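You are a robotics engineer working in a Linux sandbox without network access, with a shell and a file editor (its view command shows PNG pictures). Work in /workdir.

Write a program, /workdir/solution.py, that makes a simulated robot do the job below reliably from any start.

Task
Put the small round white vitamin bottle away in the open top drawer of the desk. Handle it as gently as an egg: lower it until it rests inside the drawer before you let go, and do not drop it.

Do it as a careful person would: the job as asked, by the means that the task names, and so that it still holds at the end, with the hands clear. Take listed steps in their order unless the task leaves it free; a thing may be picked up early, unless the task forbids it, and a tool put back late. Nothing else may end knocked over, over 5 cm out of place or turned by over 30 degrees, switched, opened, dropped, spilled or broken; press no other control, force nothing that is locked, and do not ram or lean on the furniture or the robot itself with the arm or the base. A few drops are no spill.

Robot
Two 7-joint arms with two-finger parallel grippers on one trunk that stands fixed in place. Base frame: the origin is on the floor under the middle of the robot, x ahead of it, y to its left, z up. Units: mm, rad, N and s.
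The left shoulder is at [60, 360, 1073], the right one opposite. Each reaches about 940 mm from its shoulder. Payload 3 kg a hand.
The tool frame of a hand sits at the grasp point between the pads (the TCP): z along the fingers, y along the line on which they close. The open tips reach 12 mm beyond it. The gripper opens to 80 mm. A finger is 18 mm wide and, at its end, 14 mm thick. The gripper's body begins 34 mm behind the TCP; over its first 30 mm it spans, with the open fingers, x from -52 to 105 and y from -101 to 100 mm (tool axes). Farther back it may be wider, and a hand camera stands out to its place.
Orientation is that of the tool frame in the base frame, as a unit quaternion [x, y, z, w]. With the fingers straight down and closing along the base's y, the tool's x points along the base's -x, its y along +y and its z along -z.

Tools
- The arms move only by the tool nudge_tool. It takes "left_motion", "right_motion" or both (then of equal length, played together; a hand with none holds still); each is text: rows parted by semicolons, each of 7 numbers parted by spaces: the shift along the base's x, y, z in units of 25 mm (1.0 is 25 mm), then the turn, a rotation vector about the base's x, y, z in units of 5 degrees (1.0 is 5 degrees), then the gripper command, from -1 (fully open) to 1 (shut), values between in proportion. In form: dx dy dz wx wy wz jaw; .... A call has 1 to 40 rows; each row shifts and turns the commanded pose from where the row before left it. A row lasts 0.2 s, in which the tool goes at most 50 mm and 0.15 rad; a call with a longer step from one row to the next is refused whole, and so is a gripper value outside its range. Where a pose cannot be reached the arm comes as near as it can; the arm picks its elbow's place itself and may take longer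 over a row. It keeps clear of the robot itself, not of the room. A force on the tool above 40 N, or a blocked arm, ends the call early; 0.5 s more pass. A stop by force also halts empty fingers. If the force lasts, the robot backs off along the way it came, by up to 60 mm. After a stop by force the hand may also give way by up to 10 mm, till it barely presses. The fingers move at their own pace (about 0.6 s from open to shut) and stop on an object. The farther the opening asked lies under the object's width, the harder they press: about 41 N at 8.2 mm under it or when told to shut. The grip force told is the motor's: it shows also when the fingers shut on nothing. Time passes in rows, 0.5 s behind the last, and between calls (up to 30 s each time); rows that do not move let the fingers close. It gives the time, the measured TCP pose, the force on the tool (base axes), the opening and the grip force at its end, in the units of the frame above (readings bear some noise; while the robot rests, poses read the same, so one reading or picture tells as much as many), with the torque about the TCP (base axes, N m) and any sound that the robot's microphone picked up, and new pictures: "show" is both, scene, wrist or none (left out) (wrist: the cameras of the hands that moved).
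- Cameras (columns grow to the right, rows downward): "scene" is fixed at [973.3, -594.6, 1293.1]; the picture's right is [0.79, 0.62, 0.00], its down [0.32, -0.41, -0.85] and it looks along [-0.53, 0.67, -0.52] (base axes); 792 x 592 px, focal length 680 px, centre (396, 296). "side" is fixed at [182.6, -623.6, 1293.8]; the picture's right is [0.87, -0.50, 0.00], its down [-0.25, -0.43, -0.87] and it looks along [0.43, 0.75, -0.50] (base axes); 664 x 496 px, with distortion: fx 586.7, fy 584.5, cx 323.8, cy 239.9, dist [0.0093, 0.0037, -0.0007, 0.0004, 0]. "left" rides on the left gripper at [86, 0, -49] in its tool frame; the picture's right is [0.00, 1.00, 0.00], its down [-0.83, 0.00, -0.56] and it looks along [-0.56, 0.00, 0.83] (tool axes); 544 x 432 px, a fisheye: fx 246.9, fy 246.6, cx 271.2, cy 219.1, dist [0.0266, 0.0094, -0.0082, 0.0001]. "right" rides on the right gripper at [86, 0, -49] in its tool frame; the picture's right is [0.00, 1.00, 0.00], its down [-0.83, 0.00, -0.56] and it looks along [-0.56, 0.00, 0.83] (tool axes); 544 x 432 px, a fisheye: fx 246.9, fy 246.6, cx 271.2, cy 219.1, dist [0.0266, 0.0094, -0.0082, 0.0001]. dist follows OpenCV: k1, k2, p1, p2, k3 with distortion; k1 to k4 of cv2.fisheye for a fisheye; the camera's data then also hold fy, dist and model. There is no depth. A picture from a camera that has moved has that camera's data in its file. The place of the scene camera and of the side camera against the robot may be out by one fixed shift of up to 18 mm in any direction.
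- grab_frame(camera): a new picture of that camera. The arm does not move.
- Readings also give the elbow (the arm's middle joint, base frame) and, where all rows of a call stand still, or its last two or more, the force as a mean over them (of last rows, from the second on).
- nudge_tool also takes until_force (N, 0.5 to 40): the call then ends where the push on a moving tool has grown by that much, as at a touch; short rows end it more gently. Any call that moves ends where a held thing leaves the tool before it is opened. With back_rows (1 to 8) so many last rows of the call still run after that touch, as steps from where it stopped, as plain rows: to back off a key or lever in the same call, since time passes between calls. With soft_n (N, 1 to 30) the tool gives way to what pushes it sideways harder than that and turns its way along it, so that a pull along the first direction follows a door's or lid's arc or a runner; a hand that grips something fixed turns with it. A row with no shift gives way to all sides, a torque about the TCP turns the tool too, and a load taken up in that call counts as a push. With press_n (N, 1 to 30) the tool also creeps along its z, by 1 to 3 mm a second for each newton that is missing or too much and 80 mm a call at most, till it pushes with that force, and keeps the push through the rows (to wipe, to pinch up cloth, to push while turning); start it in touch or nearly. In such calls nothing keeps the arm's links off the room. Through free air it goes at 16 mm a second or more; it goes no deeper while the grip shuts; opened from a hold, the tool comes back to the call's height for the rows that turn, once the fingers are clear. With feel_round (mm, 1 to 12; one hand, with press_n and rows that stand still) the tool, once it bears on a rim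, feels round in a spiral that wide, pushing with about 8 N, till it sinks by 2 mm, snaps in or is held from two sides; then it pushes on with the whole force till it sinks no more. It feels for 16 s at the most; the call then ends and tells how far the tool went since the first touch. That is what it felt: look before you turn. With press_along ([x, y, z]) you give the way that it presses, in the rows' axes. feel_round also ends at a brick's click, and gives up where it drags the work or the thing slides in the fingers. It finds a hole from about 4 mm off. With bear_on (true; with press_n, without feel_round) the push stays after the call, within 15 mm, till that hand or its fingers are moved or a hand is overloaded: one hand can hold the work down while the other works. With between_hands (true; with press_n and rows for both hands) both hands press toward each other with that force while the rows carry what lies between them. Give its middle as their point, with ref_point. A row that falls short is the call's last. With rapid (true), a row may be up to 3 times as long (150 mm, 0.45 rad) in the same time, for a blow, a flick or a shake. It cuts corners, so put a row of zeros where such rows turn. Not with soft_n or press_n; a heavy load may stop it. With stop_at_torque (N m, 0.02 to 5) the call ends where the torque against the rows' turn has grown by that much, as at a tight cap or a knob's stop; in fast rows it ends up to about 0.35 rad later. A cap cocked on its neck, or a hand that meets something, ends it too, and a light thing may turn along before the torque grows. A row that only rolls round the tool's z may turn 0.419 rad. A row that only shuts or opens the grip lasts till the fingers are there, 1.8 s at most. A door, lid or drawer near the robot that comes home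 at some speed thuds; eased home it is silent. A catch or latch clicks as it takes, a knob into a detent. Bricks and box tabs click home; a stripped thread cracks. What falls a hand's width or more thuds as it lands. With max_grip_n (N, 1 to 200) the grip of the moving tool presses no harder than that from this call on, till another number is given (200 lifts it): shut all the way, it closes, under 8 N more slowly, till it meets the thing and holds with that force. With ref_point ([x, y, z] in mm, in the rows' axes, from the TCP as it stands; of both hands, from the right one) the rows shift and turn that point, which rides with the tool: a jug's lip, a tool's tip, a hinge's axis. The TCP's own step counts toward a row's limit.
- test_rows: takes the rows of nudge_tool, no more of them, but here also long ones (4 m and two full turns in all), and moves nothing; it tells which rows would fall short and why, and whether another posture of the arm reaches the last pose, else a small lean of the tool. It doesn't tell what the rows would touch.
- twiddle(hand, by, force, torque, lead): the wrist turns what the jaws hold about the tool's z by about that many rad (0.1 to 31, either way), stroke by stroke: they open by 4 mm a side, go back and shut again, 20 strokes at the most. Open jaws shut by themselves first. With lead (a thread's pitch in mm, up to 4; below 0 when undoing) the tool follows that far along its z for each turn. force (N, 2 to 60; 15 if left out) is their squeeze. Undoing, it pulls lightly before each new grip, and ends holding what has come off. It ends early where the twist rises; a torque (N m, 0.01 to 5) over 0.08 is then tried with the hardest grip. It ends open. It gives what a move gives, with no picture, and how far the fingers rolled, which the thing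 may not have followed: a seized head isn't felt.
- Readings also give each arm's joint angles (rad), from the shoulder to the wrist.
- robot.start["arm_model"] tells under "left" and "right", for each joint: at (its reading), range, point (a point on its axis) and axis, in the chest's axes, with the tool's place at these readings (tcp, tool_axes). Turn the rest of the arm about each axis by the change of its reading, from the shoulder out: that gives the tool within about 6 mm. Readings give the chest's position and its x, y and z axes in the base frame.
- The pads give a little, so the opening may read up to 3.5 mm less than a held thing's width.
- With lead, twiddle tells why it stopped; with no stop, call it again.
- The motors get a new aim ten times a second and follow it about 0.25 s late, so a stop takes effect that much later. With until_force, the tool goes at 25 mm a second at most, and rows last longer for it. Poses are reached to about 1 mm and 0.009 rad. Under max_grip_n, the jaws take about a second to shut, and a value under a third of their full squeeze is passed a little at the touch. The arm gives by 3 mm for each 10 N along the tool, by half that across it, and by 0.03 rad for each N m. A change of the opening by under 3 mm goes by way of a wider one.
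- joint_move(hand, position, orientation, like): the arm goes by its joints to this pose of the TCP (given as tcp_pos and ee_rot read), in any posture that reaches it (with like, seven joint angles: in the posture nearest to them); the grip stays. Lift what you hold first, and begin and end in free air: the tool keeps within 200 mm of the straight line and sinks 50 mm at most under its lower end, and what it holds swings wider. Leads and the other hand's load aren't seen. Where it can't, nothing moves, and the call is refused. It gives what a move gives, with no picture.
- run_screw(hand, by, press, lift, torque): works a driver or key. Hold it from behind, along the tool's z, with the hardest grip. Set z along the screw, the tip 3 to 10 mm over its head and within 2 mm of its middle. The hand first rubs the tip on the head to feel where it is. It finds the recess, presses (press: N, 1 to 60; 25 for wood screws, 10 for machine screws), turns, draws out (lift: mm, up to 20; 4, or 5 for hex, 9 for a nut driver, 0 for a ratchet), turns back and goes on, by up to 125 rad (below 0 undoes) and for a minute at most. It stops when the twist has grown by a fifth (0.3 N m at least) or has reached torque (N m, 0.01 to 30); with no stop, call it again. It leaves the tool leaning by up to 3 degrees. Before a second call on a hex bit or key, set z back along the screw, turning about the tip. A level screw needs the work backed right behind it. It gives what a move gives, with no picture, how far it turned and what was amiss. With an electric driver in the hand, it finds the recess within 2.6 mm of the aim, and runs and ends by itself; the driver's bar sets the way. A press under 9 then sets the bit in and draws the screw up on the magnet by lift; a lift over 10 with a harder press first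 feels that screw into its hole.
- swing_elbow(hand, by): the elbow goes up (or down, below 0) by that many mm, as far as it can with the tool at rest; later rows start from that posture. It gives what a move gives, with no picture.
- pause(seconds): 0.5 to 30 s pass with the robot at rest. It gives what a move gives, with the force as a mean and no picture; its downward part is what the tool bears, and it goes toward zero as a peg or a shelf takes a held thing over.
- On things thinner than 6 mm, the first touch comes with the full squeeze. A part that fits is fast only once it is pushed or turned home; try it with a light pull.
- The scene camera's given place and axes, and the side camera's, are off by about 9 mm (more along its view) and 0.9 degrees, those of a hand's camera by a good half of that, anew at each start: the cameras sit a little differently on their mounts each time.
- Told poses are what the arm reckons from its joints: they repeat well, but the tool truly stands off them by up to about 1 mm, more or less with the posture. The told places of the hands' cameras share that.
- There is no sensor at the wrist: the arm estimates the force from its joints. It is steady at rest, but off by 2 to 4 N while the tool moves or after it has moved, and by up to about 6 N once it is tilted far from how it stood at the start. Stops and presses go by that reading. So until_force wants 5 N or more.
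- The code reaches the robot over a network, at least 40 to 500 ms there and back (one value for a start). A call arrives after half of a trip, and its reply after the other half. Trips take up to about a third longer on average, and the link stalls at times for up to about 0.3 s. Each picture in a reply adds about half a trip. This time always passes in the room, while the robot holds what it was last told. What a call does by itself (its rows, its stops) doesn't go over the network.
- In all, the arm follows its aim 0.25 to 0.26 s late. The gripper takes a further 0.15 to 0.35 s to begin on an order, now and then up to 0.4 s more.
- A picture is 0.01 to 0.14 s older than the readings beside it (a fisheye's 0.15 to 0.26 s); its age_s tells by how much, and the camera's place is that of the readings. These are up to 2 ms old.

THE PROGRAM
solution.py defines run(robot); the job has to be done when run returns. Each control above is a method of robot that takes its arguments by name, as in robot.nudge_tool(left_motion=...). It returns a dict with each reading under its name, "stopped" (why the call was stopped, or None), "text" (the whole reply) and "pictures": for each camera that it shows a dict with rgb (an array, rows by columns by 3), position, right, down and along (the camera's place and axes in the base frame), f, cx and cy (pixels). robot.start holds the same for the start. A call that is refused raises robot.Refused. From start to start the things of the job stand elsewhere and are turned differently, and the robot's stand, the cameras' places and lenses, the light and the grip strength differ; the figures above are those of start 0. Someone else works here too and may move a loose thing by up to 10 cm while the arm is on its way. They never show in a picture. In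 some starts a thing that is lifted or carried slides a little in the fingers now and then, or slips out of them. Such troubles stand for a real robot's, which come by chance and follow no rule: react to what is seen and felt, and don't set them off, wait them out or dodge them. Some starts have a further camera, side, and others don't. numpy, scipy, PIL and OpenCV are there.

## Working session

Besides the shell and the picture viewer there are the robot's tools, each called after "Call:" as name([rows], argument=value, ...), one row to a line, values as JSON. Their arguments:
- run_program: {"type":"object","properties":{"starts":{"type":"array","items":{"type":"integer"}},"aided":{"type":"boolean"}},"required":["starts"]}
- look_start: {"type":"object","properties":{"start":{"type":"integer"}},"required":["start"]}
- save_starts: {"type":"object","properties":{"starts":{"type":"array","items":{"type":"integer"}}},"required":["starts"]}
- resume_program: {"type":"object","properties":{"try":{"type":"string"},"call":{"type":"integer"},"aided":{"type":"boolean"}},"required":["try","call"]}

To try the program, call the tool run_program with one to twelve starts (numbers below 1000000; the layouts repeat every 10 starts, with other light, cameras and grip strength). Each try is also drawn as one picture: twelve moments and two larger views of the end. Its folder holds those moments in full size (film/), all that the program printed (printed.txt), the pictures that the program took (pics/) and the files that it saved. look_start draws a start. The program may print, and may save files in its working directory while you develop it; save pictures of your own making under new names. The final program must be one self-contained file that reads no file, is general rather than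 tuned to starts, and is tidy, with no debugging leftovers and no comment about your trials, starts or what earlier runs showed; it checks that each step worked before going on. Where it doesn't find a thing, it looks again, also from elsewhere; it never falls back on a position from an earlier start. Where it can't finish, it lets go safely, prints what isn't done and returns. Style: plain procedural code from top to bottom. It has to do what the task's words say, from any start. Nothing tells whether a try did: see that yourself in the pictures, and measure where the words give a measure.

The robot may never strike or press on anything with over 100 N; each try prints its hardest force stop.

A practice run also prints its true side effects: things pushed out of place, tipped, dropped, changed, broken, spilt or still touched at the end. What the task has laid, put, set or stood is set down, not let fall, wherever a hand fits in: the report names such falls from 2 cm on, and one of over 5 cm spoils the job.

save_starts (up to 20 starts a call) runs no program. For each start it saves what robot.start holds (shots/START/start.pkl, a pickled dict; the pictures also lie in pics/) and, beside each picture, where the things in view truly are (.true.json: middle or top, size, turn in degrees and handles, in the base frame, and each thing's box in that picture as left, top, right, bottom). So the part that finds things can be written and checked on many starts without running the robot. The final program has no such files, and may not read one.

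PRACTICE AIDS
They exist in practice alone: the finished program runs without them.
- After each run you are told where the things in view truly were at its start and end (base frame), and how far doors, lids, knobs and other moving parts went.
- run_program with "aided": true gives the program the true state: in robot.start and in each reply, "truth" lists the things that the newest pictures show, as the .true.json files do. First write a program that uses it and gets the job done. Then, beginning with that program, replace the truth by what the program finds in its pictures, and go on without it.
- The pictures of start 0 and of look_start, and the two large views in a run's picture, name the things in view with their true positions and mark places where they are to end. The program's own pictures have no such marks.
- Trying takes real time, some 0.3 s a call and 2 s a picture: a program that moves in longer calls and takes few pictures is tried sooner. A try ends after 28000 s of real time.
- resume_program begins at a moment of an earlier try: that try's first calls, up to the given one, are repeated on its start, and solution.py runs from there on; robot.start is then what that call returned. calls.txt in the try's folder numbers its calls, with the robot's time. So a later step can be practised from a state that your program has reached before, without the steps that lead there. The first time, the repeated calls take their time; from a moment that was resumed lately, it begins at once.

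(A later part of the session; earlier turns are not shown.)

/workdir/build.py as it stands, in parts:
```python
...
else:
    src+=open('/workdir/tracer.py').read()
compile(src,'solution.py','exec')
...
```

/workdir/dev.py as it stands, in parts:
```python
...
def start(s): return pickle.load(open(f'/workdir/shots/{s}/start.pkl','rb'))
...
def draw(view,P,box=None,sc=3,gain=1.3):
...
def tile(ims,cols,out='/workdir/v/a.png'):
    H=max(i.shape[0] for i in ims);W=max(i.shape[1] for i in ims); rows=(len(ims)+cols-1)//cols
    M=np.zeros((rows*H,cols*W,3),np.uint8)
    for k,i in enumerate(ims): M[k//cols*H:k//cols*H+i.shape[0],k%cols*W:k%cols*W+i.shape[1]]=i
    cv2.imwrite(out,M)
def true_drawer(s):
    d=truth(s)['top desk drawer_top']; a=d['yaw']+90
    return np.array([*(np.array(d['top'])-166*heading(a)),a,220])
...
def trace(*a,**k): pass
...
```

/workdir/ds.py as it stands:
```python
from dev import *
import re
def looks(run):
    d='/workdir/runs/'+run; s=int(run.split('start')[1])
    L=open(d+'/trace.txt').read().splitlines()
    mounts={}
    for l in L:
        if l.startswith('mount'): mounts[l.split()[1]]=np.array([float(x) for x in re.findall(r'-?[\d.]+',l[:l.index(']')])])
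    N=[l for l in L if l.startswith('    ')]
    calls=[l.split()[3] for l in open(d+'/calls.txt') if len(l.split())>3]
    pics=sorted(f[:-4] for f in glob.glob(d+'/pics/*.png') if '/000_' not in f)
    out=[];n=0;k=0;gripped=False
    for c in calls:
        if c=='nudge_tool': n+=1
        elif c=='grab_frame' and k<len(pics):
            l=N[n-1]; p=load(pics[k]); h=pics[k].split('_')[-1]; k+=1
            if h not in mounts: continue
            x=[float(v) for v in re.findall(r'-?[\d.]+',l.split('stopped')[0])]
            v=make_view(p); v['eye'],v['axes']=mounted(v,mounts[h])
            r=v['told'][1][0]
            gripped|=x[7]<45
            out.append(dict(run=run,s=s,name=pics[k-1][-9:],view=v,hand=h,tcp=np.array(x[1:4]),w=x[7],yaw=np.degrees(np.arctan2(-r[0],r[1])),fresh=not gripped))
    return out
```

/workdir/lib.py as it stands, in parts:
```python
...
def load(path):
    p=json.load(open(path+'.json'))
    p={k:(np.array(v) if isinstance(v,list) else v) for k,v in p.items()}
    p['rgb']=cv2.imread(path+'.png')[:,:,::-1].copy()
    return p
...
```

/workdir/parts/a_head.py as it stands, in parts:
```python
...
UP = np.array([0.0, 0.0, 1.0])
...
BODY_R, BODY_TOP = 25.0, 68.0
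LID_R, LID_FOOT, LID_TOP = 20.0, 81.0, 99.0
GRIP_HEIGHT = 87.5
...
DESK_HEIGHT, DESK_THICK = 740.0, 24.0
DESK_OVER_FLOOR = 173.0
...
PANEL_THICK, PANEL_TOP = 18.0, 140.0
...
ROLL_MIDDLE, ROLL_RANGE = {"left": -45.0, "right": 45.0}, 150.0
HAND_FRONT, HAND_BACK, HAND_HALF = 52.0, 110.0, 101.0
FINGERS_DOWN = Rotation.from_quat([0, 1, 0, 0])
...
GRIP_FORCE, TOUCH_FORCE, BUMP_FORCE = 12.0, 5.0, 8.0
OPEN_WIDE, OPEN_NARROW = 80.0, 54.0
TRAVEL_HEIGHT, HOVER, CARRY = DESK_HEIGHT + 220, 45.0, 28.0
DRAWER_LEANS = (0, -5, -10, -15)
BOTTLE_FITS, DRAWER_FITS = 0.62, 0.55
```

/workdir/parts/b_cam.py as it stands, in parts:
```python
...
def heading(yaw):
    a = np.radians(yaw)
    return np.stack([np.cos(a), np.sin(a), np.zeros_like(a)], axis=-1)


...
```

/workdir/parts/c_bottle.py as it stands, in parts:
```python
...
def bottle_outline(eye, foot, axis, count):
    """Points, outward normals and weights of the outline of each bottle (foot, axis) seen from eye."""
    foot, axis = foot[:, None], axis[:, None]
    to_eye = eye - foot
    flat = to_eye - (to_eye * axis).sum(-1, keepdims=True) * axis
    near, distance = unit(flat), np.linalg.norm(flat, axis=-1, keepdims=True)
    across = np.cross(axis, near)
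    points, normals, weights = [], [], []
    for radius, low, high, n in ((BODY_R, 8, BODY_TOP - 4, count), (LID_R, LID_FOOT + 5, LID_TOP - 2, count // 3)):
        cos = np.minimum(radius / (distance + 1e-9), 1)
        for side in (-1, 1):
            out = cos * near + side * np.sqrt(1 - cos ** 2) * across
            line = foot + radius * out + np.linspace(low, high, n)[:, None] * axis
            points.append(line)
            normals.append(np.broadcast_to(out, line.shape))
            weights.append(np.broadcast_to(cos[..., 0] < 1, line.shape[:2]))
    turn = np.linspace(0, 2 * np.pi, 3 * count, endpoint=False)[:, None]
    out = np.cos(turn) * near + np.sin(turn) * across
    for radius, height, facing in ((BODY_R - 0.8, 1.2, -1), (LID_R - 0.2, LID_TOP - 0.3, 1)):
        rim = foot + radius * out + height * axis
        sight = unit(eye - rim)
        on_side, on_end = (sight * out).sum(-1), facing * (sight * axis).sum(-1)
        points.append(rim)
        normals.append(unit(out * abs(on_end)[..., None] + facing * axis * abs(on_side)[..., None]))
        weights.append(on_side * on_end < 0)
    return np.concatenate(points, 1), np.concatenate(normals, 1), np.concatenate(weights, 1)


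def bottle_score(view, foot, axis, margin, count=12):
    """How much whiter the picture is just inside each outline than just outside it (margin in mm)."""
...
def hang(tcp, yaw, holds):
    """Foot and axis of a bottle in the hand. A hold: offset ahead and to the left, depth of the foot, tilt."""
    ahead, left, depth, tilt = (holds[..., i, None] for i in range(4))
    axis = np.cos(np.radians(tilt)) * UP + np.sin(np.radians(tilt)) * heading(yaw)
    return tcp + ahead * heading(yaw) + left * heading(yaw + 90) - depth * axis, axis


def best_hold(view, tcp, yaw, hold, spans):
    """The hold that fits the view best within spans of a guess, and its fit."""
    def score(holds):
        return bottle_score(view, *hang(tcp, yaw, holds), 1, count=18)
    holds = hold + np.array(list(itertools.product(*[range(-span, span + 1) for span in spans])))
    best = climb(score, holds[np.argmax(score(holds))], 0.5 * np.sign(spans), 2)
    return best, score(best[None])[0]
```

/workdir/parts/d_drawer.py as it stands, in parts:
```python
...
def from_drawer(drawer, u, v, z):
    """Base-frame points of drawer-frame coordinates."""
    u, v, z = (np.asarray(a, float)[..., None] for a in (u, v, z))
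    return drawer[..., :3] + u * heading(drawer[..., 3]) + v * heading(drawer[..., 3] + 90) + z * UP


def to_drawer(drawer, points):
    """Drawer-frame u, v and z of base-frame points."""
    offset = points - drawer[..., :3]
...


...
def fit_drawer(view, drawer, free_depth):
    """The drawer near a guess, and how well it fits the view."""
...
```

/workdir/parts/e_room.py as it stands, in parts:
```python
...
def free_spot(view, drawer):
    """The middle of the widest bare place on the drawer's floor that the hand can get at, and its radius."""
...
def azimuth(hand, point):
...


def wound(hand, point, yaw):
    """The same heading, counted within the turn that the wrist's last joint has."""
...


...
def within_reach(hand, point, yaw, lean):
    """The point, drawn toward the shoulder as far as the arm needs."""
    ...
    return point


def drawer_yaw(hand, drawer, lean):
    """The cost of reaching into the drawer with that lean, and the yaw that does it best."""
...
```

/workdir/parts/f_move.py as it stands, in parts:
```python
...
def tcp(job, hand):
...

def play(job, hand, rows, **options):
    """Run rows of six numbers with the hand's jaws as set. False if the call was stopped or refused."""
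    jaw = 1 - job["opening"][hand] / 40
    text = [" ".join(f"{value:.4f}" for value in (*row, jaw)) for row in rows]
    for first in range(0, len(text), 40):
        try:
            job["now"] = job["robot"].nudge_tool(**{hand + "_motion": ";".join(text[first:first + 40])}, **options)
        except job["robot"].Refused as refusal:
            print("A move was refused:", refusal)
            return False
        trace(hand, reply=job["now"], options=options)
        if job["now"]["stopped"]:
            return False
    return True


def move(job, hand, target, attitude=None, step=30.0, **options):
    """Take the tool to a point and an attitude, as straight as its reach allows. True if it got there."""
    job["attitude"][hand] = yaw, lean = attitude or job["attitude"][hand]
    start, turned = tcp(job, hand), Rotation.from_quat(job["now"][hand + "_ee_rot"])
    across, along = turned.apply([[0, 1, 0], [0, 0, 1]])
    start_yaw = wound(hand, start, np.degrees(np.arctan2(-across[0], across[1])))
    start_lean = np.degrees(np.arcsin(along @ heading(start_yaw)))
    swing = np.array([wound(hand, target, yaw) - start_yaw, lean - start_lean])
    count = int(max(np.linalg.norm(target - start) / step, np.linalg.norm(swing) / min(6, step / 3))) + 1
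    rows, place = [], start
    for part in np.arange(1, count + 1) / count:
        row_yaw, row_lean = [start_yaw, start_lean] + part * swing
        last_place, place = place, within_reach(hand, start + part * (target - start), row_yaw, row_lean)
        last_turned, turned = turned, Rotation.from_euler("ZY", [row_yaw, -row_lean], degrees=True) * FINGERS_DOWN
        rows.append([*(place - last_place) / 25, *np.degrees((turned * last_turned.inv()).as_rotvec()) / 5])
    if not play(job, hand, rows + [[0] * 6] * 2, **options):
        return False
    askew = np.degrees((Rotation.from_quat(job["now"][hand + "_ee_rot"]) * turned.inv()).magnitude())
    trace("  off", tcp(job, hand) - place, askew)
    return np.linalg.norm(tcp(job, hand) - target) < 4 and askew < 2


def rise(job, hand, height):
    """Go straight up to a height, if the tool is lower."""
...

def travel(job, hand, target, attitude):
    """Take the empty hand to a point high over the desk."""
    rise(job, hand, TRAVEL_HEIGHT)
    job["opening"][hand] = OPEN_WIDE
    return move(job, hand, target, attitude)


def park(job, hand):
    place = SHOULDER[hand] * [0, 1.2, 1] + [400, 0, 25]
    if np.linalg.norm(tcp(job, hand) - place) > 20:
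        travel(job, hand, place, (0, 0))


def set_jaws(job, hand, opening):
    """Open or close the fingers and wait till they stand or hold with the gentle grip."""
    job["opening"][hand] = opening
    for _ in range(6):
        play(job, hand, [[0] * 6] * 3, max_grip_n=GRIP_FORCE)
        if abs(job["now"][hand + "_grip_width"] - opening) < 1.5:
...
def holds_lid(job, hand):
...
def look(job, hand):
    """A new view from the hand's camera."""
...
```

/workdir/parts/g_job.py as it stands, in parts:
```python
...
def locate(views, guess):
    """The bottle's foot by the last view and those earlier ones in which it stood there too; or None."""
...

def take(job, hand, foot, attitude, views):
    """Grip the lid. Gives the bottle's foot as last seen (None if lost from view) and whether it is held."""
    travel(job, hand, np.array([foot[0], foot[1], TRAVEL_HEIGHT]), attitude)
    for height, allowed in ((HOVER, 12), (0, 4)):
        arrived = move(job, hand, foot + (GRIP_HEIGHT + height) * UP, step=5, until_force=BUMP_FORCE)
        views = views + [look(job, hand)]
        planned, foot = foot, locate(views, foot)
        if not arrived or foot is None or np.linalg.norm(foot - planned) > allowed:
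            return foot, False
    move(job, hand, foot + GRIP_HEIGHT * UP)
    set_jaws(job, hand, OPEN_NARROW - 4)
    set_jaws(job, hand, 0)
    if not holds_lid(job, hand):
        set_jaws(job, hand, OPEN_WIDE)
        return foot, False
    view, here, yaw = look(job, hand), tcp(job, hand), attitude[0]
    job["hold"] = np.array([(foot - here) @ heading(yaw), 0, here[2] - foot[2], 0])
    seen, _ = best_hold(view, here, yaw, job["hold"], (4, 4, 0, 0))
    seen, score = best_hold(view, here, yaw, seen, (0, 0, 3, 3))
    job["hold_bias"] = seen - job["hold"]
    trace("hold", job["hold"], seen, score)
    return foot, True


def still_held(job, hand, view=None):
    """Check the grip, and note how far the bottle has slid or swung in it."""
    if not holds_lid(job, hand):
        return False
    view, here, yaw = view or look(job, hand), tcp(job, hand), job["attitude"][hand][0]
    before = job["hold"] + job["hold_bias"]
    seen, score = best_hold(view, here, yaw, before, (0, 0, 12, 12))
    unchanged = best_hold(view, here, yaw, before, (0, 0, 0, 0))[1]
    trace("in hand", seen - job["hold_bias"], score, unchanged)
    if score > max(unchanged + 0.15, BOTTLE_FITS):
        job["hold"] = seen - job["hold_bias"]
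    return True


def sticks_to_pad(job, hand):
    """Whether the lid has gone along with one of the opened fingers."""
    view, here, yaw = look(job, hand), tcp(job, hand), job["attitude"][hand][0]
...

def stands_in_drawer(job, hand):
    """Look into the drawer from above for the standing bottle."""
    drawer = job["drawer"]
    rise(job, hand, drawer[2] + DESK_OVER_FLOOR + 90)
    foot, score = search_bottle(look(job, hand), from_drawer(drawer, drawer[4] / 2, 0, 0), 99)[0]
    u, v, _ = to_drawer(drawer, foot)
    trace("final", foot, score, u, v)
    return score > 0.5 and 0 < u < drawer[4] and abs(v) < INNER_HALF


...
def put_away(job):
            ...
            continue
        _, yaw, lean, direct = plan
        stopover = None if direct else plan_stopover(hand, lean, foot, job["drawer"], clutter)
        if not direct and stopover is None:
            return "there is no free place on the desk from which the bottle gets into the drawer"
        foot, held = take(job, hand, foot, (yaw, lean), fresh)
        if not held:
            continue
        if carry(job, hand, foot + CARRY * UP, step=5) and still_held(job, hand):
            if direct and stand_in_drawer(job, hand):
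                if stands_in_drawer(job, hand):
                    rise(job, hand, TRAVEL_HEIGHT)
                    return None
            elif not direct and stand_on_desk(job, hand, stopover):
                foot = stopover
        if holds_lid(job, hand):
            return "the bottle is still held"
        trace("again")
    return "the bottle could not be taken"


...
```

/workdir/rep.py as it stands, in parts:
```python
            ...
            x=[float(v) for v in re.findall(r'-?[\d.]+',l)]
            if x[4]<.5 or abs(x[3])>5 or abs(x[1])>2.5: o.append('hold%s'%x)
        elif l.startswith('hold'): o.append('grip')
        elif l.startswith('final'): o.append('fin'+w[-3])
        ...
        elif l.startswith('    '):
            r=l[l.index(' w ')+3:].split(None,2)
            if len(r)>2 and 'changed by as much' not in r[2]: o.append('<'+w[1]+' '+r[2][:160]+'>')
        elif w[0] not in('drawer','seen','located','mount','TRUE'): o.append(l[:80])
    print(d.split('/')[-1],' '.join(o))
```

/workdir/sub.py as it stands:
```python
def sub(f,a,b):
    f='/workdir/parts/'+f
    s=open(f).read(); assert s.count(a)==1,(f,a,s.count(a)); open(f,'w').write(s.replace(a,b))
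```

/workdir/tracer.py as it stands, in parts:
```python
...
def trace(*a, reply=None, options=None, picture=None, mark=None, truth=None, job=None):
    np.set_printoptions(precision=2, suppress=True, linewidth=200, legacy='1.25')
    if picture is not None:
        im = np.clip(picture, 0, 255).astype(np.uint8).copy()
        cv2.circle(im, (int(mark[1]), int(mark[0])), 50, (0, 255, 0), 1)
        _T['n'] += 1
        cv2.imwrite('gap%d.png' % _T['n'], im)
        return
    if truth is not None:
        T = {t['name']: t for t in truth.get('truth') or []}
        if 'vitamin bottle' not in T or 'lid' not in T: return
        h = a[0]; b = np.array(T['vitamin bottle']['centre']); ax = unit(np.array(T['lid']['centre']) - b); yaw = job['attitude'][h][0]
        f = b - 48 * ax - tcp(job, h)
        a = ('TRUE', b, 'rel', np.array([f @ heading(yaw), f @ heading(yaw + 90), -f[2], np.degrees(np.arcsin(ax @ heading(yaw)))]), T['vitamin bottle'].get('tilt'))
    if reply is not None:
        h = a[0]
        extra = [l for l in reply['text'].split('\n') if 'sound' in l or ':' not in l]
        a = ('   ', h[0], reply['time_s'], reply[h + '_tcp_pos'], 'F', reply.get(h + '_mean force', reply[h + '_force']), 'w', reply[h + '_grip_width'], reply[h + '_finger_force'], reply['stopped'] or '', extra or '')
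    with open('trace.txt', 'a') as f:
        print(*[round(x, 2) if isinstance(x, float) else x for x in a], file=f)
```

```bash
cd /workdir && grep -v '  off' runs/012_start108/trace.txt | tail -12 | cut -c1-200; grep -c . runs/012_start108/calls.txt; cat > t14.py <<'EOF'
import dev
from ds import *
ims=[]
for run,hs in(('012_start111',[-.8,-.3,87.5,0]),('012_start107',[.4,-.5,87.6,0])):
    L=[l for l in looks(run) if 35<l['w']<42][-7:]
    for l in (L[0],L[1],L[3],L[4]):
        f,a=hang(l['tcp'],l['yaw'],np.array([hs])); P,N,W=bottle_outline(l['view']['eye'],f,a,12)
        ims.append(draw(l['view'],P[W],gain=1.8))
tile(ims,4)
EOF
python t14.py
```

```text
    r 196.8 [636.9, 235.2, 826.8] F [2.08, -1.17, 0.37] w 80.0 0.1  
    r 199.9 [636.9, 235.2, 826.9] F [1.76, -1.72, 1.32] w 49.9 0.0  
    r 201.9 [636.9, 235.2, 826.9] F [1.81, -2.27, 1.46] w 39.2 12.1  
TRUE [636. 236. 788.] rel [ 0.03 -2.78 86.87  0.03] 0
hold [ 0.34  0.   86.9   0.  ] [-0.41  0.75 86.65  0.  ] 0.78
    r 204.8 [637.9, 234.8, 855.7] F [0.75, -2.16, -1.55] w 39.2 11.9  
TRUE [637. 235. 817.] rel [ 0.48 -0.79 86.7   0.  ] 0
in hand [ 0.34  0.   86.15  0.25] 0.72 0.71
    r 210.5 [809.5, 28.2, 855.4] F [1.16, -1.04, 0.25] w 39.2 12.2  
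TRUE [809.  29. 816.] rel [-0.06 -0.94 87.4   0.  ] 0
in hand [ 0.34  0.   86.4   0.25] 0.71 0.7
    r 214.0 [729.0, -85.1, 856.7] F [1.0, -1.4, -0.7] w 39.2 12.3  
78
```

View /workdir/v/a.png

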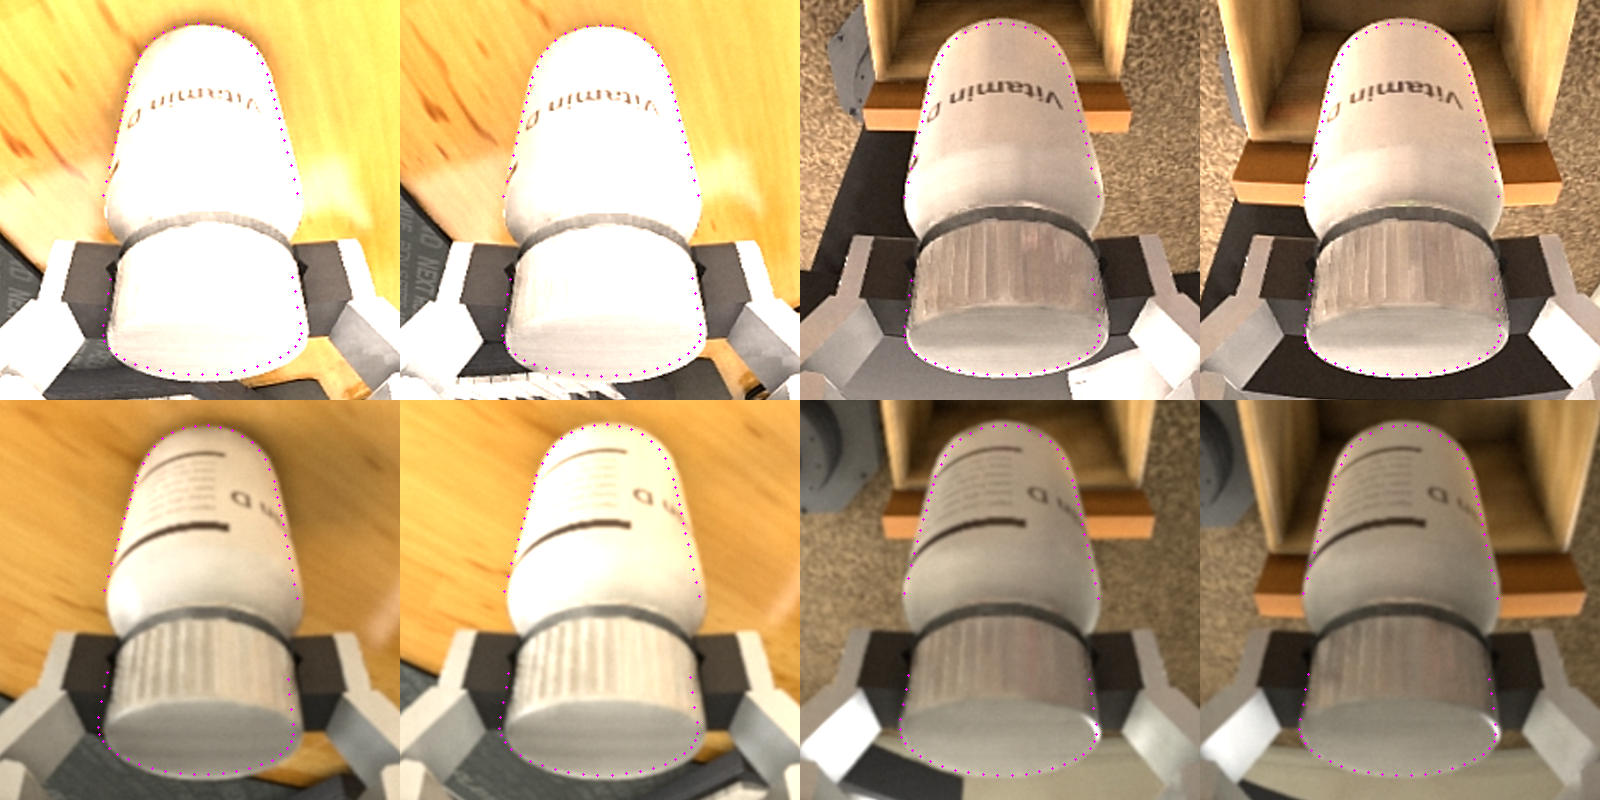

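```bash
cd /workdir && cat > t15.py <<'EOF'
import dev
from ds import *
fin={'011_start110':(663,-179),'011_start111':(490,-194),'011_start102':(661,-180),'011_start104':(662,-109),'011_start105':(660,-176),'011_start106':(690,-138),'011_start107':(626,-144),'012_start103':(440,-245),'012_start107':(621,-140),'012_start109':(693,-67),'012_start111':(490,-195)}
R=[]
for run,xy in fin.items():
    LL=looks(run); s=LL[0]['s']; d=true_drawer(s)
    T=open(f'runs/{run}/trace.txt').read().splitlines()
    i=[k for k,l in enumerate(T) if l.startswith('spot')][0]; j=[k for k,l in enumerate(T) if l.startswith('touch') and k>i][0]
    tl=[l for l in T[:j] if l.startswith('    ')][-1]; tc=np.array([float(v) for v in re.findall(r'-?[\d.]+',tl)[1:4]])
    h0=np.array([float(v) for v in re.findall(r'-?[\d.]+',[l for l in T[:i] if l.startswith('hold')][-1])[:4]])
    g=[l for l in LL if 35<l['w']<42 and abs(l['tcp'][2]-794.5)<4][0]; v=g['view']
    dd=d.copy(); dd[4]=221; dd,_=fit_drawer(v,dd,False); spot,room=free_spot(v,dd)
    su=to_drawer(d,spot)[0]-87.7
    true_off=to_drawer(d,np.array([*xy,0]))[0]-to_drawer(d,tc)[0]
    h,_=best_hold(v,g['tcp'],g['yaw'],h0,(4,4,0,0)); a1=-h[0]
    h,_=best_hold(v,g['tcp'],g['yaw'],h,(0,0,4,5)); f=hang(g['tcp'],g['yaw'],h)[0]
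    f=v['eye']+(f-v['eye'])*(g['tcp'][2]-h0[2]-v['eye'][2])/(f[2]-v['eye'][2]); a2=(f-g['tcp'])@heading(d[3])
    R.append([su,true_off,-h0[0],a1,a2,su+true_off+h0[0],su+true_off-a1,su+true_off-a2])
    print(run,g['hand'][0],np.array(R[-1]))
print(np.mean(R,0),np.std(R,0))
EOF
python t15.py
```

```text
011_start110 r [ 0.98 -1.7   0.05 -0.2  -0.66 -0.77 -0.52 -0.05]
011_start111 l [ 1.56 -0.5   0.32  3.07  1.8   0.74 -2.01 -0.74]
011_start102 r [-0.98 -0.57  0.06  0.06  0.06 -1.61 -1.61 -1.6 ]
011_start104 l [-0.26  0.92 -0.2   0.05  1.42  0.86  0.61 -0.76]
011_start105 r [-0.4  -0.42  0.02  0.02  0.53 -0.84 -0.84 -1.35]
011_start106 r [-0.7  -1.06  0.1  -0.65 -0.84 -1.86 -1.11 -0.92]
011_start107 l [ 1.77 -0.85 -0.51  0.99  1.44  1.44 -0.06 -0.51]
012_start103 l [-0.17 -1.9   0.08  0.33  0.17 -2.15 -2.4  -2.24]
012_start107 l [ 2.03 -0.57 -0.32  1.43  2.03  1.79  0.04 -0.56]
012_start109 l [ 0.3   0.57  0.15  0.4   1.18  0.71  0.46 -0.32]
012_start111 l [ 1.76  0.3   0.34  1.84  3.67  1.72  0.22 -1.61]
[ 0.54 -0.53  0.01  0.67  0.98  0.   -0.66 -0.97] [1.06 0.83 0.25 1.03 1.25 1.41 0.98 0.63]
```

```bash
cd /workdir && grep -vE '  off|TRUE' runs/012_start108/trace.txt | sed -n '33,75p' | cut -c1-130; tail -3 runs/012_start108/calls.txt
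```

```text
    l 56.3 [635.3, 235.2, 872.3] F [0.2, 0.78, 0.79] w 54.1 0.1  
again
plan [636.06 234.61 740.  ] ('right', -134.09251993086085, -15, True)
    l 58.5 [635.4, 234.9, 959.7] F [0.09, 0.72, 1.56] w 54.1 0.1  
    l 62.1 [400.0, 431.6, 1097.4] F [0.13, 0.95, 1.11] w 80.0 0.1  
    r 67.8 [586.7, 184.1, 1010.9] F [1.97, -1.08, 0.6] w 80.0 0.1  
    r 72.6 [586.1, 184.3, 968.5] F [0.51, -0.5, 0.46] w 80.0 0.1  
    r 76.1 [608.7, 205.5, 961.3] F [0.47, -1.86, 0.33] w 80.0 0.1  
seen [635.31 234.42 740.  ] 1.0
located 3 [635.69 234.79 740.  ] 1.0 free [635.5  234.61 740.56]
level [635.5  234.61 740.56] 1.0
mount right [-0.15 -2.28 -2.66  0.67 -1.22  0.87] drawer [ 662.5  -165.75  567.     44.83  220.75] 0.8830596
seen [635.31 234.42 740.  ] 1.0
located 3 [635.5  234.61 740.  ] 1.0 free [635.5  234.61 740.19]
plan [635.5  234.61 740.  ] ('right', -134.06454733415163, -15, True)
    r 84.6 [636.4, 234.2, 961.2] F [0.97, -1.06, -0.61] w 80.0 0.1  
    r 89.4 [634.9, 234.0, 872.5] F [0.24, -0.86, -0.34] w 80.0 0.1  
seen [637.   234.79 740.  ] 0.87
located 4 [636.81 234.98 740.  ] 0.87 free [636.81 234.98 740.19]
    r 93.2 [636.8, 235.0, 828.1] F [1.13, -1.0, -0.8] w 80.0 0.2  
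seen [636.81 233.48 740.  ] 0.59
    r 96.3 [636.6, 235.3, 959.4] F [0.16, -0.63, 1.45] w 80.0 0.1  
    r 105.1 [450.6, -159.8, 1088.4] F [0.54, 0.27, -0.63] w 80.0 0.0  
plan [634.75 233.69 740.  ] ('right', -134.0714575388913, -15, True)
    r 109.9 [593.1, 189.8, 980.6] F [1.58, -0.8, 0.29] w 80.0 0.0  
seen [635.5  234.44 740.  ] 1.0
located 1 [635.5  234.44 740.  ] 1.0 free [634.   232.75 743.  ]
plan [635.5  234.44 740.  ] ('right', -134.07264783350297, -15, True)
    r 118.0 [636.2, 233.2, 959.2] F [0.3, -0.92, 0.83] w 80.0 0.1  
    r 122.8 [636.2, 235.8, 872.6] F [1.55, -1.61, -0.47] w 80.0 0.2  
seen [636.81 235.   740.  ] 0.85
located 2 [636.81 235.   740.  ] 0.85 free [637.   235.19 740.75]
    r 126.5 [637.3, 234.6, 827.5] F [1.09, -0.21, 0.31] w 80.0 0.0  
seen [637.   233.69 740.  ] 0.55
    r 129.7 [637.4, 235.3, 960.5] F [-0.07, -1.65, -0.28] w 80.0 0.1  
    r 138.7 [451.3, -160.7, 1089.5] F [2.32, -1.85, 0.37] w 80.0 0.0  
plan [635.5  233.31 740.  ] ('right', -134.1268898366406, -15, True)
    r 144.3 [594.0, 190.6, 980.9] F [0.44, -2.39, 0.49] w 80.0 0.1  
seen [635.12 234.06 740.  ] 1.0
located 1 [635.12 234.06 740.  ] 1.0 free [633.81 232.75 742.44]
plan [635.12 234.06 740.  ] ('right', -134.07205306786682, -15, True)
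    r 152.4 [634.9, 234.3, 958.8] F [-0.81, -1.85, 0.84] w 80.0 0.2  
    r 157.2 [634.9, 234.4, 872.7] F [1.01, -0.53, 0.12] w 80.0 0.1  
76 210.5 s nudge_tool
77 210.8 s grab_frame
78 214.0 s nudge_tool
```

```bash
cd /workdir && cat > solution.py <<'EOF'
import numpy as np
def run(robot):
    r=robot.pause(seconds=0.5)
    print(r['right_tcp_pos'],r['right_joint angles'],r['right_elbow'])
    d=(np.array([703,-125,855.4])-r['right_tcp_pos'])/14/25
    rows=';'.join(['%.4f %.4f %.4f 0 0 0 1'%tuple(d)]*14)
    print(robot.test_rows(right_motion=rows)['text'][:600])
    r=robot.nudge_tool(right_motion=rows+';0 0 0 0 0 0 1')
    print(r['text'][:900])
EOF
python -c "
import pickle
m=pickle.load(open('shots/8/start.pkl','rb'))['arm_model']
for h in m:
    print(h,m[h] if not isinstance(m[h],dict) else {k:v for k,v in m[h].items()})
" | cut -c1-1400
```

```text
left {'at': [0.01833, -0.25534, 0.01379, 2.37976, 0.00419, 1.01788, 0.03072], 'range': [[-2.86234, 2.86234], [-1.72788, 1.72788], [-2.86234, 2.86234], [0.10472, 3.03687], [-2.86234, 2.86234], [-0.57596, 3.12414], [-3.64774, 2.07694]], 'point': [[60.0, 360.0, 0.0], [60.0, 360.0, 0.0], [-19.8, 361.5, 305.8], [60.0, 358.9, 326.6], [429.8, 347.6, 194.9], [429.8, 347.6, 194.9], [517.7, 345.1, 87.8]], 'axis': [[0.0, 0.0, -1.0], [0.0183, 0.9998, 0.0], [0.2526, -0.0046, -0.9676], [0.0316, 0.9995, 0.0035], [-0.8503, 0.025, 0.5257], [0.0294, 0.9996, -0.0001], [0.0006, 0.0, 1.0]], 'slides': [False, False, False, False, False, False, False], 'tcp': [517.7, 345.1, -12.2], 'tool_axes': [[-1.0, -0.0014, 0.0006], [-0.0014, 1.0, 0.0], [-0.0006, 0.0, -1.0]]}
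right {'at': [0.20036, -0.16825, 0.09599, 2.16543, 0.01728, 1.14354, 0.28815], 'range': [[-2.86234, 2.86234], [-1.72788, 1.72788], [-2.86234, 2.86234], [0.10472, 3.03687], [-2.86234, 2.86234], [-0.57596, 3.12414], [-3.64774, 2.07694]], 'point': [[60.0, -360.0, 0.0], [60.0, -360.0, 0.0], [8.1, -370.5, 311.5], [85.9, -346.7, 325.3], [453.4, -236.4, 241.3], [453.4, -236.4, 241.3], [537.8, -211.5, 134.3]], 'axis': [[0.0, 0.0, 1.0], [-0.199, 0.98, 0.0], [-0.1641, -0.0333, 0.9859], [-0.2907, 0.9567, -0.016], [0.8728, 0.2582, -0.4143], [-0.2838, 0.9589, -0.0003], [0.0003, -0.0002, -1.0]], 'slides': [False, False, False, False, False, False, False], 'tcp': [537.8, -211.5, 34.3], 'tool_axes': [[-1.0, 0.0004, -0.0003], [0.0004, 1.0, -0.0002], [0.0003, -0.0002, -1.0]]}
```

Call:
resume_program(try="012_start108", call=77)

```text
start 108: the program ran to its end; ended at 216 s after 3 calls; force stops 0; side effects: vitamins/cap is still touched; picture: runs/013_start108/film.png
truly, at the start (base frame, mm): vitamin bottle middle [571.0, 342.0, 788.0], turned 105.0 degrees; top desk drawer top [782.0, -46.0, 567.0], turned -45.0 degrees; lid middle [571.0, 342.0, 830.0], turned 105.0 degrees; drinking straw middle [665.0, 579.0, 844.0], turned -47.0 degrees
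truly, at the end (base frame, mm): vitamin bottle middle [726.0, -90.0, 818.0], turned 94.0 degrees; top desk drawer top [782.0, -46.0, 567.0], turned -45.0 degrees; lid middle [726.0, -89.0, 860.0], turned 94.0 degrees; top desk drawer middle [762.0, -67.0, 609.0], slid to 280.0 (shut 0.0, open 290.0); eraser middle [758.0, -79.0, 573.0], turned -46.0 degrees; usb stick middle [701.0, -128.0, 571.0], turned -50.0 degrees; highlighter middle [807.0, -22.0, 576.0], turned -42.0 degrees; usb stick middle [864.0, 27.0, 571.0], turned -38.0 degrees; drinking straw middle [665.0, 579.0, 844.0], turned -47.0 degrees; earbud case lid middle [579.0, 569.0, 751.0], turned to -0.0 degrees (shut 0.0, open 105.0); empty earbud case middle [579.0, 569.0, 744.0], turned -15.0 degrees; plastic cup middle [682.0, 574.0, 820.0], turned -45.0 degrees; short pen middle [610.0, 547.0, 743.0], turned 73.0 degrees; felt marker middle [654.0, 505.0, 746.0], turned -66.0 degrees; ballpoint pen middle [670.0, 481.0, 746.0], turned 14.0 degrees
truly, parts that move: earbud case lid turns from 0 (shut) to 105 (open) degrees: -0 at the start, -0 to -0 on the way, -0 at the end; low c synth key slides from 0 (shut) to 6 (open) mm: -0 at the start, -0 to -0 on the way, -0 at the end; low d synth key slides from 0 (shut) to 6 (open) mm: -0 at the start, -0 to -0 on the way, -0 at the end; top desk drawer slides from 0 (shut) to 290 (open) mm: 280 at the start, 280 to 280 on the way, 280 at the end; low e synth key slides from 0 (shut) to 6 (open) mm: -0 at the start, -0 to -0 on the way, -0 at the end; low a synth key slides from 0 (shut) to 6 (open) mm: -0 at the start, -0 to -0 on the way, -0 at the end; low g synth key slides from 0 (shut) to 6 (open) mm: -0 at the start, -0 to -0 on the way, -0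 at the end; middle d synth key slides from 0 (shut) to 6 (open) mm: -0 at the start, -0 to -0 on the way, -0 at the end
[809.5, 28.3, 855.4] [-2.391, -1.267, 2.513, 0.798, 0.738, 0.974, -3.526] [328.0, -176.1, 1104.1]
right hand would fall short: row 12 (row 12: joint 3, 7 at its end (1 is at the shoulder); short by 15.0 mm and 0.017 rad; another posture of the arm reaches the last pose)
time_s: 215.8
left_tcp_pos: [399.9, 431.4, 1097.3]
left_ee_rot: [-0.001, 1.0, -0.002, 0.002]
left_force: [0.0, 0.6, 2.0]
left_wrist_torque: [0.06, 0.04, -0.04]
left_grip_width: 80.0
left_finger_force: 0.1
left_joint angles: [-0.101, -0.66, -0.096, 2.616, -0.058, 1.182, -0.154]
left_elbow: [-69.1, 355.1, 1372.9]
right_tcp_pos: [725.6, -89.7, 856.9]
right_ee_rot: [0.947, 0.297, 0.121, -0.029]
right_force: [0.9, 0.5, 0.5]
right_wrist_torque: [-0.04, 0.11, 0.1]
right_grip_width: 39.2
right_finger_force: 12.2
right_joint angles: [-2.492, -0.714, 2.85, 1.705, 0.428, 0.531, -3.648]
right_elbow: [287.0, -218.0, 1260.1]
right hand out of reach, approached as far as the arm can: row 12 (row 12: joint 3, 7 at its end (1 is at the shoulder); short by 15.0 mm and 0.017 rad)
right joints allow a turn about the tool's z of: [6.109, 0.0]
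chest position: [0.0, 0.1, 1073.1]
chest axes: [[1.0, 0.0, 0.0], [
```

```bash
cd /workdir && python - <<'EOF'
from sub import sub
sub('c_bottle.py','((BODY_R - 0.8, 1.2, -1), (LID_R - 0.2, LID_TOP - 0.3, 1))','((BODY_R - 0.3, 0.3, -1), (LID_R + 0.1, LID_TOP, 1))')
s=open('parts/c_bottle.py').read()
s=s[:s.index('def best_hold')]+'''def best_hold(view, tcp, yaw, hold, spans):
    """The hold that fits the view best within spans of a guess, and its fit."""
    for steps in ([np.arange(-span, span + 1) for span in spans],
                  [np.arange(-2, 3) / 3 if span else [0] for span in spans]):
        holds = hold + np.array(list(itertools.product(*steps)))
        scores = bottle_score(view, *hang(tcp, yaw, holds), 1, count=18)
        hold = holds[np.argmax(scores)]
    return hold, scores.max()
'''
open('parts/c_bottle.py','w').write(s)
s=open('parts/f_move.py').read()
a=s.index('def travel(');b=s.index('def park(')
s=s[:a]+'''def travel(job, hand, target, attitude):
    """Take the empty hand high over the desk, elbow up: a twisted arm would meet its joints' ends later."""
    rise(job, hand, TRAVEL_HEIGHT)
    target = within_reach(hand, target, *attitude)
    toward, mirror = azimuth(hand, target), np.sign(ROLL_MIDDLE[hand])
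    base, roll = mirror * np.radians([toward, toward - wound(hand, target, attitude[0])])
    try:
        job["now"] = job["robot"].joint_move(hand=hand, position=target.tolist(),
                                             orientation=orientation(*attitude).as_quat().tolist(),
                                             like=[base, 0, 0, 2, 0, 1.3, roll])
        trace(hand, reply=job["now"])
    except job["robot"].Refused as refusal:
        print("A move by the joints was refused, so the tool goes straight:", refusal)
    job["opening"][hand] = OPEN_WIDE
    return move(job, hand, target, attitude)


'''+s[b:]
s=s.replace('Rotation.from_euler("ZY", [row_yaw, -row_lean], degrees=True) * FINGERS_DOWN','orientation(row_yaw, row_lean)')
s=s.replace('''def play(''','''def orientation(yaw, lean):
    return Rotation.from_euler("ZY", [yaw, -lean], degrees=True) * FINGERS_DOWN


def play(''')
open('parts/f_move.py','w').write(s)
s=open('parts/g_job.py').read()
a=s.index('def take(');b=s.index('def stands_in_drawer(')
s=s[:a]+'''def take(job, hand, foot, attitude, views):
    """Grip the lid. Gives the bottle's foot as last seen (None if lost from view) and whether it is held."""
    yaw = attitude[0]
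    travel(job, hand, np.array([foot[0], foot[1], TRAVEL_HEIGHT]), attitude)
    arrived = move(job, hand, foot + (GRIP_HEIGHT + HOVER) * UP, step=5, until_force=BUMP_FORCE)
    planned, foot = foot, locate(views + [look(job, hand)], foot)
    if not arrived or foot is None or np.linalg.norm(foot - planned) > 12:
        return foot, False
    if not move(job, hand, foot + GRIP_HEIGHT * UP, step=5, until_force=BUMP_FORCE):
        return foot, False
    seen, score = best_hold(look(job, hand), tcp(job, hand), yaw, np.array([0, 0, GRIP_HEIGHT, 0]), (9, 9, 0, 0))
    trace("between", seen, score)
    if score < BOTTLE_SHOWS or np.abs(seen[:2]).max() > 5:
        return foot, False
    set_jaws(job, hand, OPEN_NARROW - 4)
    set_jaws(job, hand, 0)
    if not holds_lid(job, hand):
        set_jaws(job, hand, OPEN_WIDE)
        return foot, False
    view, here = look(job, hand), tcp(job, hand)
    job["held_at"] = np.array([(foot - here) @ heading(yaw), here[2] - foot[2]])
    seen, _ = best_hold(view, here, yaw, np.array([0, 0, job["held_at"][1], 0]), (4, 4, 0, 0))
    job["first_hold"], score = best_hold(view, here, yaw, seen, (0, 0, 3, 3))
    job["hold"], job["first_depth"] = job["first_hold"], job["held_at"][1]
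    trace("hold", job["held_at"], job["hold"], score)
    return foot, True


def measure_hold(job, hand, view):
    """Note how far ahead of the tool and how far below it the foot is, in case the bottle slid or swung."""
    here, yaw = tcp(job, hand), job["attitude"][hand][0]
    hold, score = best_hold(view, here, yaw, job["first_hold"] + [0, 0, 5, 0], (0, 0, 9, 14))
    if score > BOTTLE_SHOWS:
        slid = hold[2] - job["first_hold"][2]
        depth = job["first_depth"] + (slid if abs(slid) > 2 else 0)
        sight = hang(here, yaw, hold)[0] - view["eye"]
        foot = view["eye"] + sight * (here[2] - depth - view["eye"][2]) / sight[2]
        job["hold"], job["held_at"] = hold, np.array([(foot - here) @ heading(yaw), depth])
    trace("in hand", hold - job["first_hold"], score, job["held_at"])


def sticks_to_pad(job, hand):
    """Whether the lid has gone along with one of the opened fingers."""
    view, here, yaw = look(job, hand), tcp(job, hand), job["attitude"][hand][0]
    gap = job["now"][hand + "_grip_width"] / 2 - LID_R
    fits = [best_hold(view, here, yaw, job["hold"] + [0, side * gap, 0, 0], (0, 1, 3, 3))[1] for side in (0, -1, 1)]
    trace("pads", np.array(fits))
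    return max(fits[1:]) > fits[0]


def carry(job, hand, foot, yaw=None, step=14.0, **options):
    """Bring the held bottle's foot to a point. True if it got there and is still held."""
    last_yaw, lean = job["attitude"][hand]
    yaw = last_yaw if yaw is None else yaw
    target = foot - job["held_at"][0] * heading(yaw) + job["held_at"][1] * UP
    return move(job, hand, target, (yaw, lean), step=step, **options) and holds_lid(job, hand)


def carry_along(job, hand, feet, yaw):
    """Carry the bottle by way of points, passing each as near as the arm can. True if nothing happened."""
    for foot in feet:
        carry(job, hand, foot, yaw)
        if job["now"]["stopped"] or not holds_lid(job, hand):
            return False
    return True


def lower(job, hand, spot):
    """Lower the bottle slowly till it is felt to rest. True if that is on the surface at the spot."""
    if not carry(job, hand, spot + 16 * UP, step=5, until_force=BUMP_FORCE):
        return False
    carry(job, hand, spot - 7 * UP, step=0.7, until_force=TOUCH_FORCE)
    above = tcp(job, hand)[2] - job["held_at"][1] - spot[2]
    trace("touch", bool(job["now"]["stopped"]), above)
    return bool(job["now"]["stopped"]) and holds_lid(job, hand) and above < 3


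def let_go(job, hand):
    """Open the fingers round the resting bottle and rise. True if it came free of them."""
    for _ in range(4):
        set_jaws(job, hand, OPEN_NARROW)
        if not sticks_to_pad(job, hand):
            move(job, hand, tcp(job, hand) + HOVER * UP, step=5)
            return True
        trace("SNAG")
        move(job, hand, tcp(job, hand) - max(job["held_at"][1] - GRIP_HEIGHT + 1, 1) * UP, step=0.7, until_force=10)
        set_jaws(job, hand, 0)
        measure_hold(job, hand, look(job, hand))
    return False


def stand_on_desk(job, hand, spot, yaw):
    """Carry the bottle low over the desk and stand it on a spot."""
    for _ in range(3):
        if carry_along(job, hand, [spot + CARRY * UP], yaw):
            measure_hold(job, hand, look(job, hand))
            if lower(job, hand, spot):
                return let_go(job, hand)
        if not holds_lid(job, hand):
            break
    return False


def stand_in_drawer(job, hand):
    """Carry the bottle along the desk and over the drawer, and stand it on a bare place of its floor."""
    drawer = job["drawer"]
    yaw = drawer_yaw(hand, drawer, job["attitude"][hand][1])[1]
    side = np.clip(to_drawer(drawer, tcp(job, hand))[1], -30, 30)
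    way = from_drawer(drawer, [drawer[4] + 35, LOOK_FROM], [side, 0], DESK_OVER_FLOOR + CARRY)
    if not carry_along(job, hand, way, yaw):
        return False
    for offset in (0, 0, -2, 2, -4, 4):
        carry(job, hand, from_drawer(drawer, LOOK_FROM, 0, PANEL_TOP), step=5, until_force=BUMP_FORCE)
        if job["now"]["stopped"] or not holds_lid(job, hand):
            break
        view = look(job, hand)
        measure_hold(job, hand, view)
        fitted, score = fit_drawer(view, drawer, False)
        trace("drawer", fitted, score)
        if score > DRAWER_SHOWS:
            drawer = job["drawer"] = fitted
        spot, room = free_spot(view, drawer)
        trace("spot", spot, room, to_drawer(drawer, spot))
        spot = spot + offset * heading(drawer[3])
        if carry(job, hand, spot + PANEL_TOP * UP, step=8) and lower(job, hand, spot):
            return let_go(job, hand)
        if not holds_lid(job, hand):
            break
        carry(job, hand, spot + PANEL_TOP * UP, step=8)
    if holds_lid(job, hand):
        rise(job, hand, DESK_HEIGHT + CARRY + job["held_at"][1])
        carry_along(job, hand, way[:1], yaw)
    return False


'''+s[b:]
a=s.index('        if carry(job, hand, foot + CARRY * UP, step=5)');b=s.index('        trace("again")')
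s=s[:a]+'''        if carry(job, hand, foot + CARRY * UP, step=5):
            if direct:
                stand_in_drawer(job, hand)
            elif stand_on_desk(job, hand, stopover, azimuth(hand, stopover)):
                foot = stopover
        if holds_lid(job, hand) and not stand_on_desk(job, hand, foot, yaw) and holds_lid(job, hand):
            return "the bottle is still held"
        if to_drawer(job["drawer"], tcp(job, hand))[0] < job["drawer"][4] and stands_in_drawer(job, hand):
            rise(job, hand, TRAVEL_HEIGHT)
            return None
'''+s[b:]
open('parts/g_job.py','w').write(s)
sub('a_head.py','BOTTLE_FITS, DRAWER_FITS = 0.62, 0.55','LOOK_FROM = HAND_FRONT + 5\nBOTTLE_FITS, BOTTLE_SHOWS, DRAWER_FITS, DRAWER_SHOWS = 0.62, 0.4, 0.55, 0.35')
s=open('tracer.py').read()
s=s.replace("reply['stopped'] or '', extra or '')","'q', ','.join('%.1f' % q for q in reply[h + '_joint angles']), (reply['stopped'] or '')[:110], extra or '')")
s=s.replace("if 'sound' in l or","if 'sound' in l or 'reach' in l or")
open('tracer.py','w').write(s)
s=open('rep.py').read()
s=s.replace("r=l[l.index(' w ')+3:].split(None,2)","r=l[l.index(' q ')+1:].split(None,2); Q.append([float(x) for x in r[1].split(',')])").replace("    o=[]\n","    o=[];Q=[]\n")
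s=s.replace("if x[4]<.5 or abs(x[3])>5 or abs(x[1])>2.5:","if x[4]<.55 or abs(x[3])>3 or abs(x[2])>2:")
s=s.replace("        elif l.startswith('hold')","        elif l.startswith('between'): o.append('btw'+w[-1])\n        elif l.startswith('hold')")
s=s.replace("' '.join(o))","' '.join(o),'| j3 %.1f j7 %.1f'%(max(abs(q[2]) for q in Q),min(q[6] for q in Q)))")
open('rep.py','w').write(s)
EOF
python build.py
```

```text
858 lines
```

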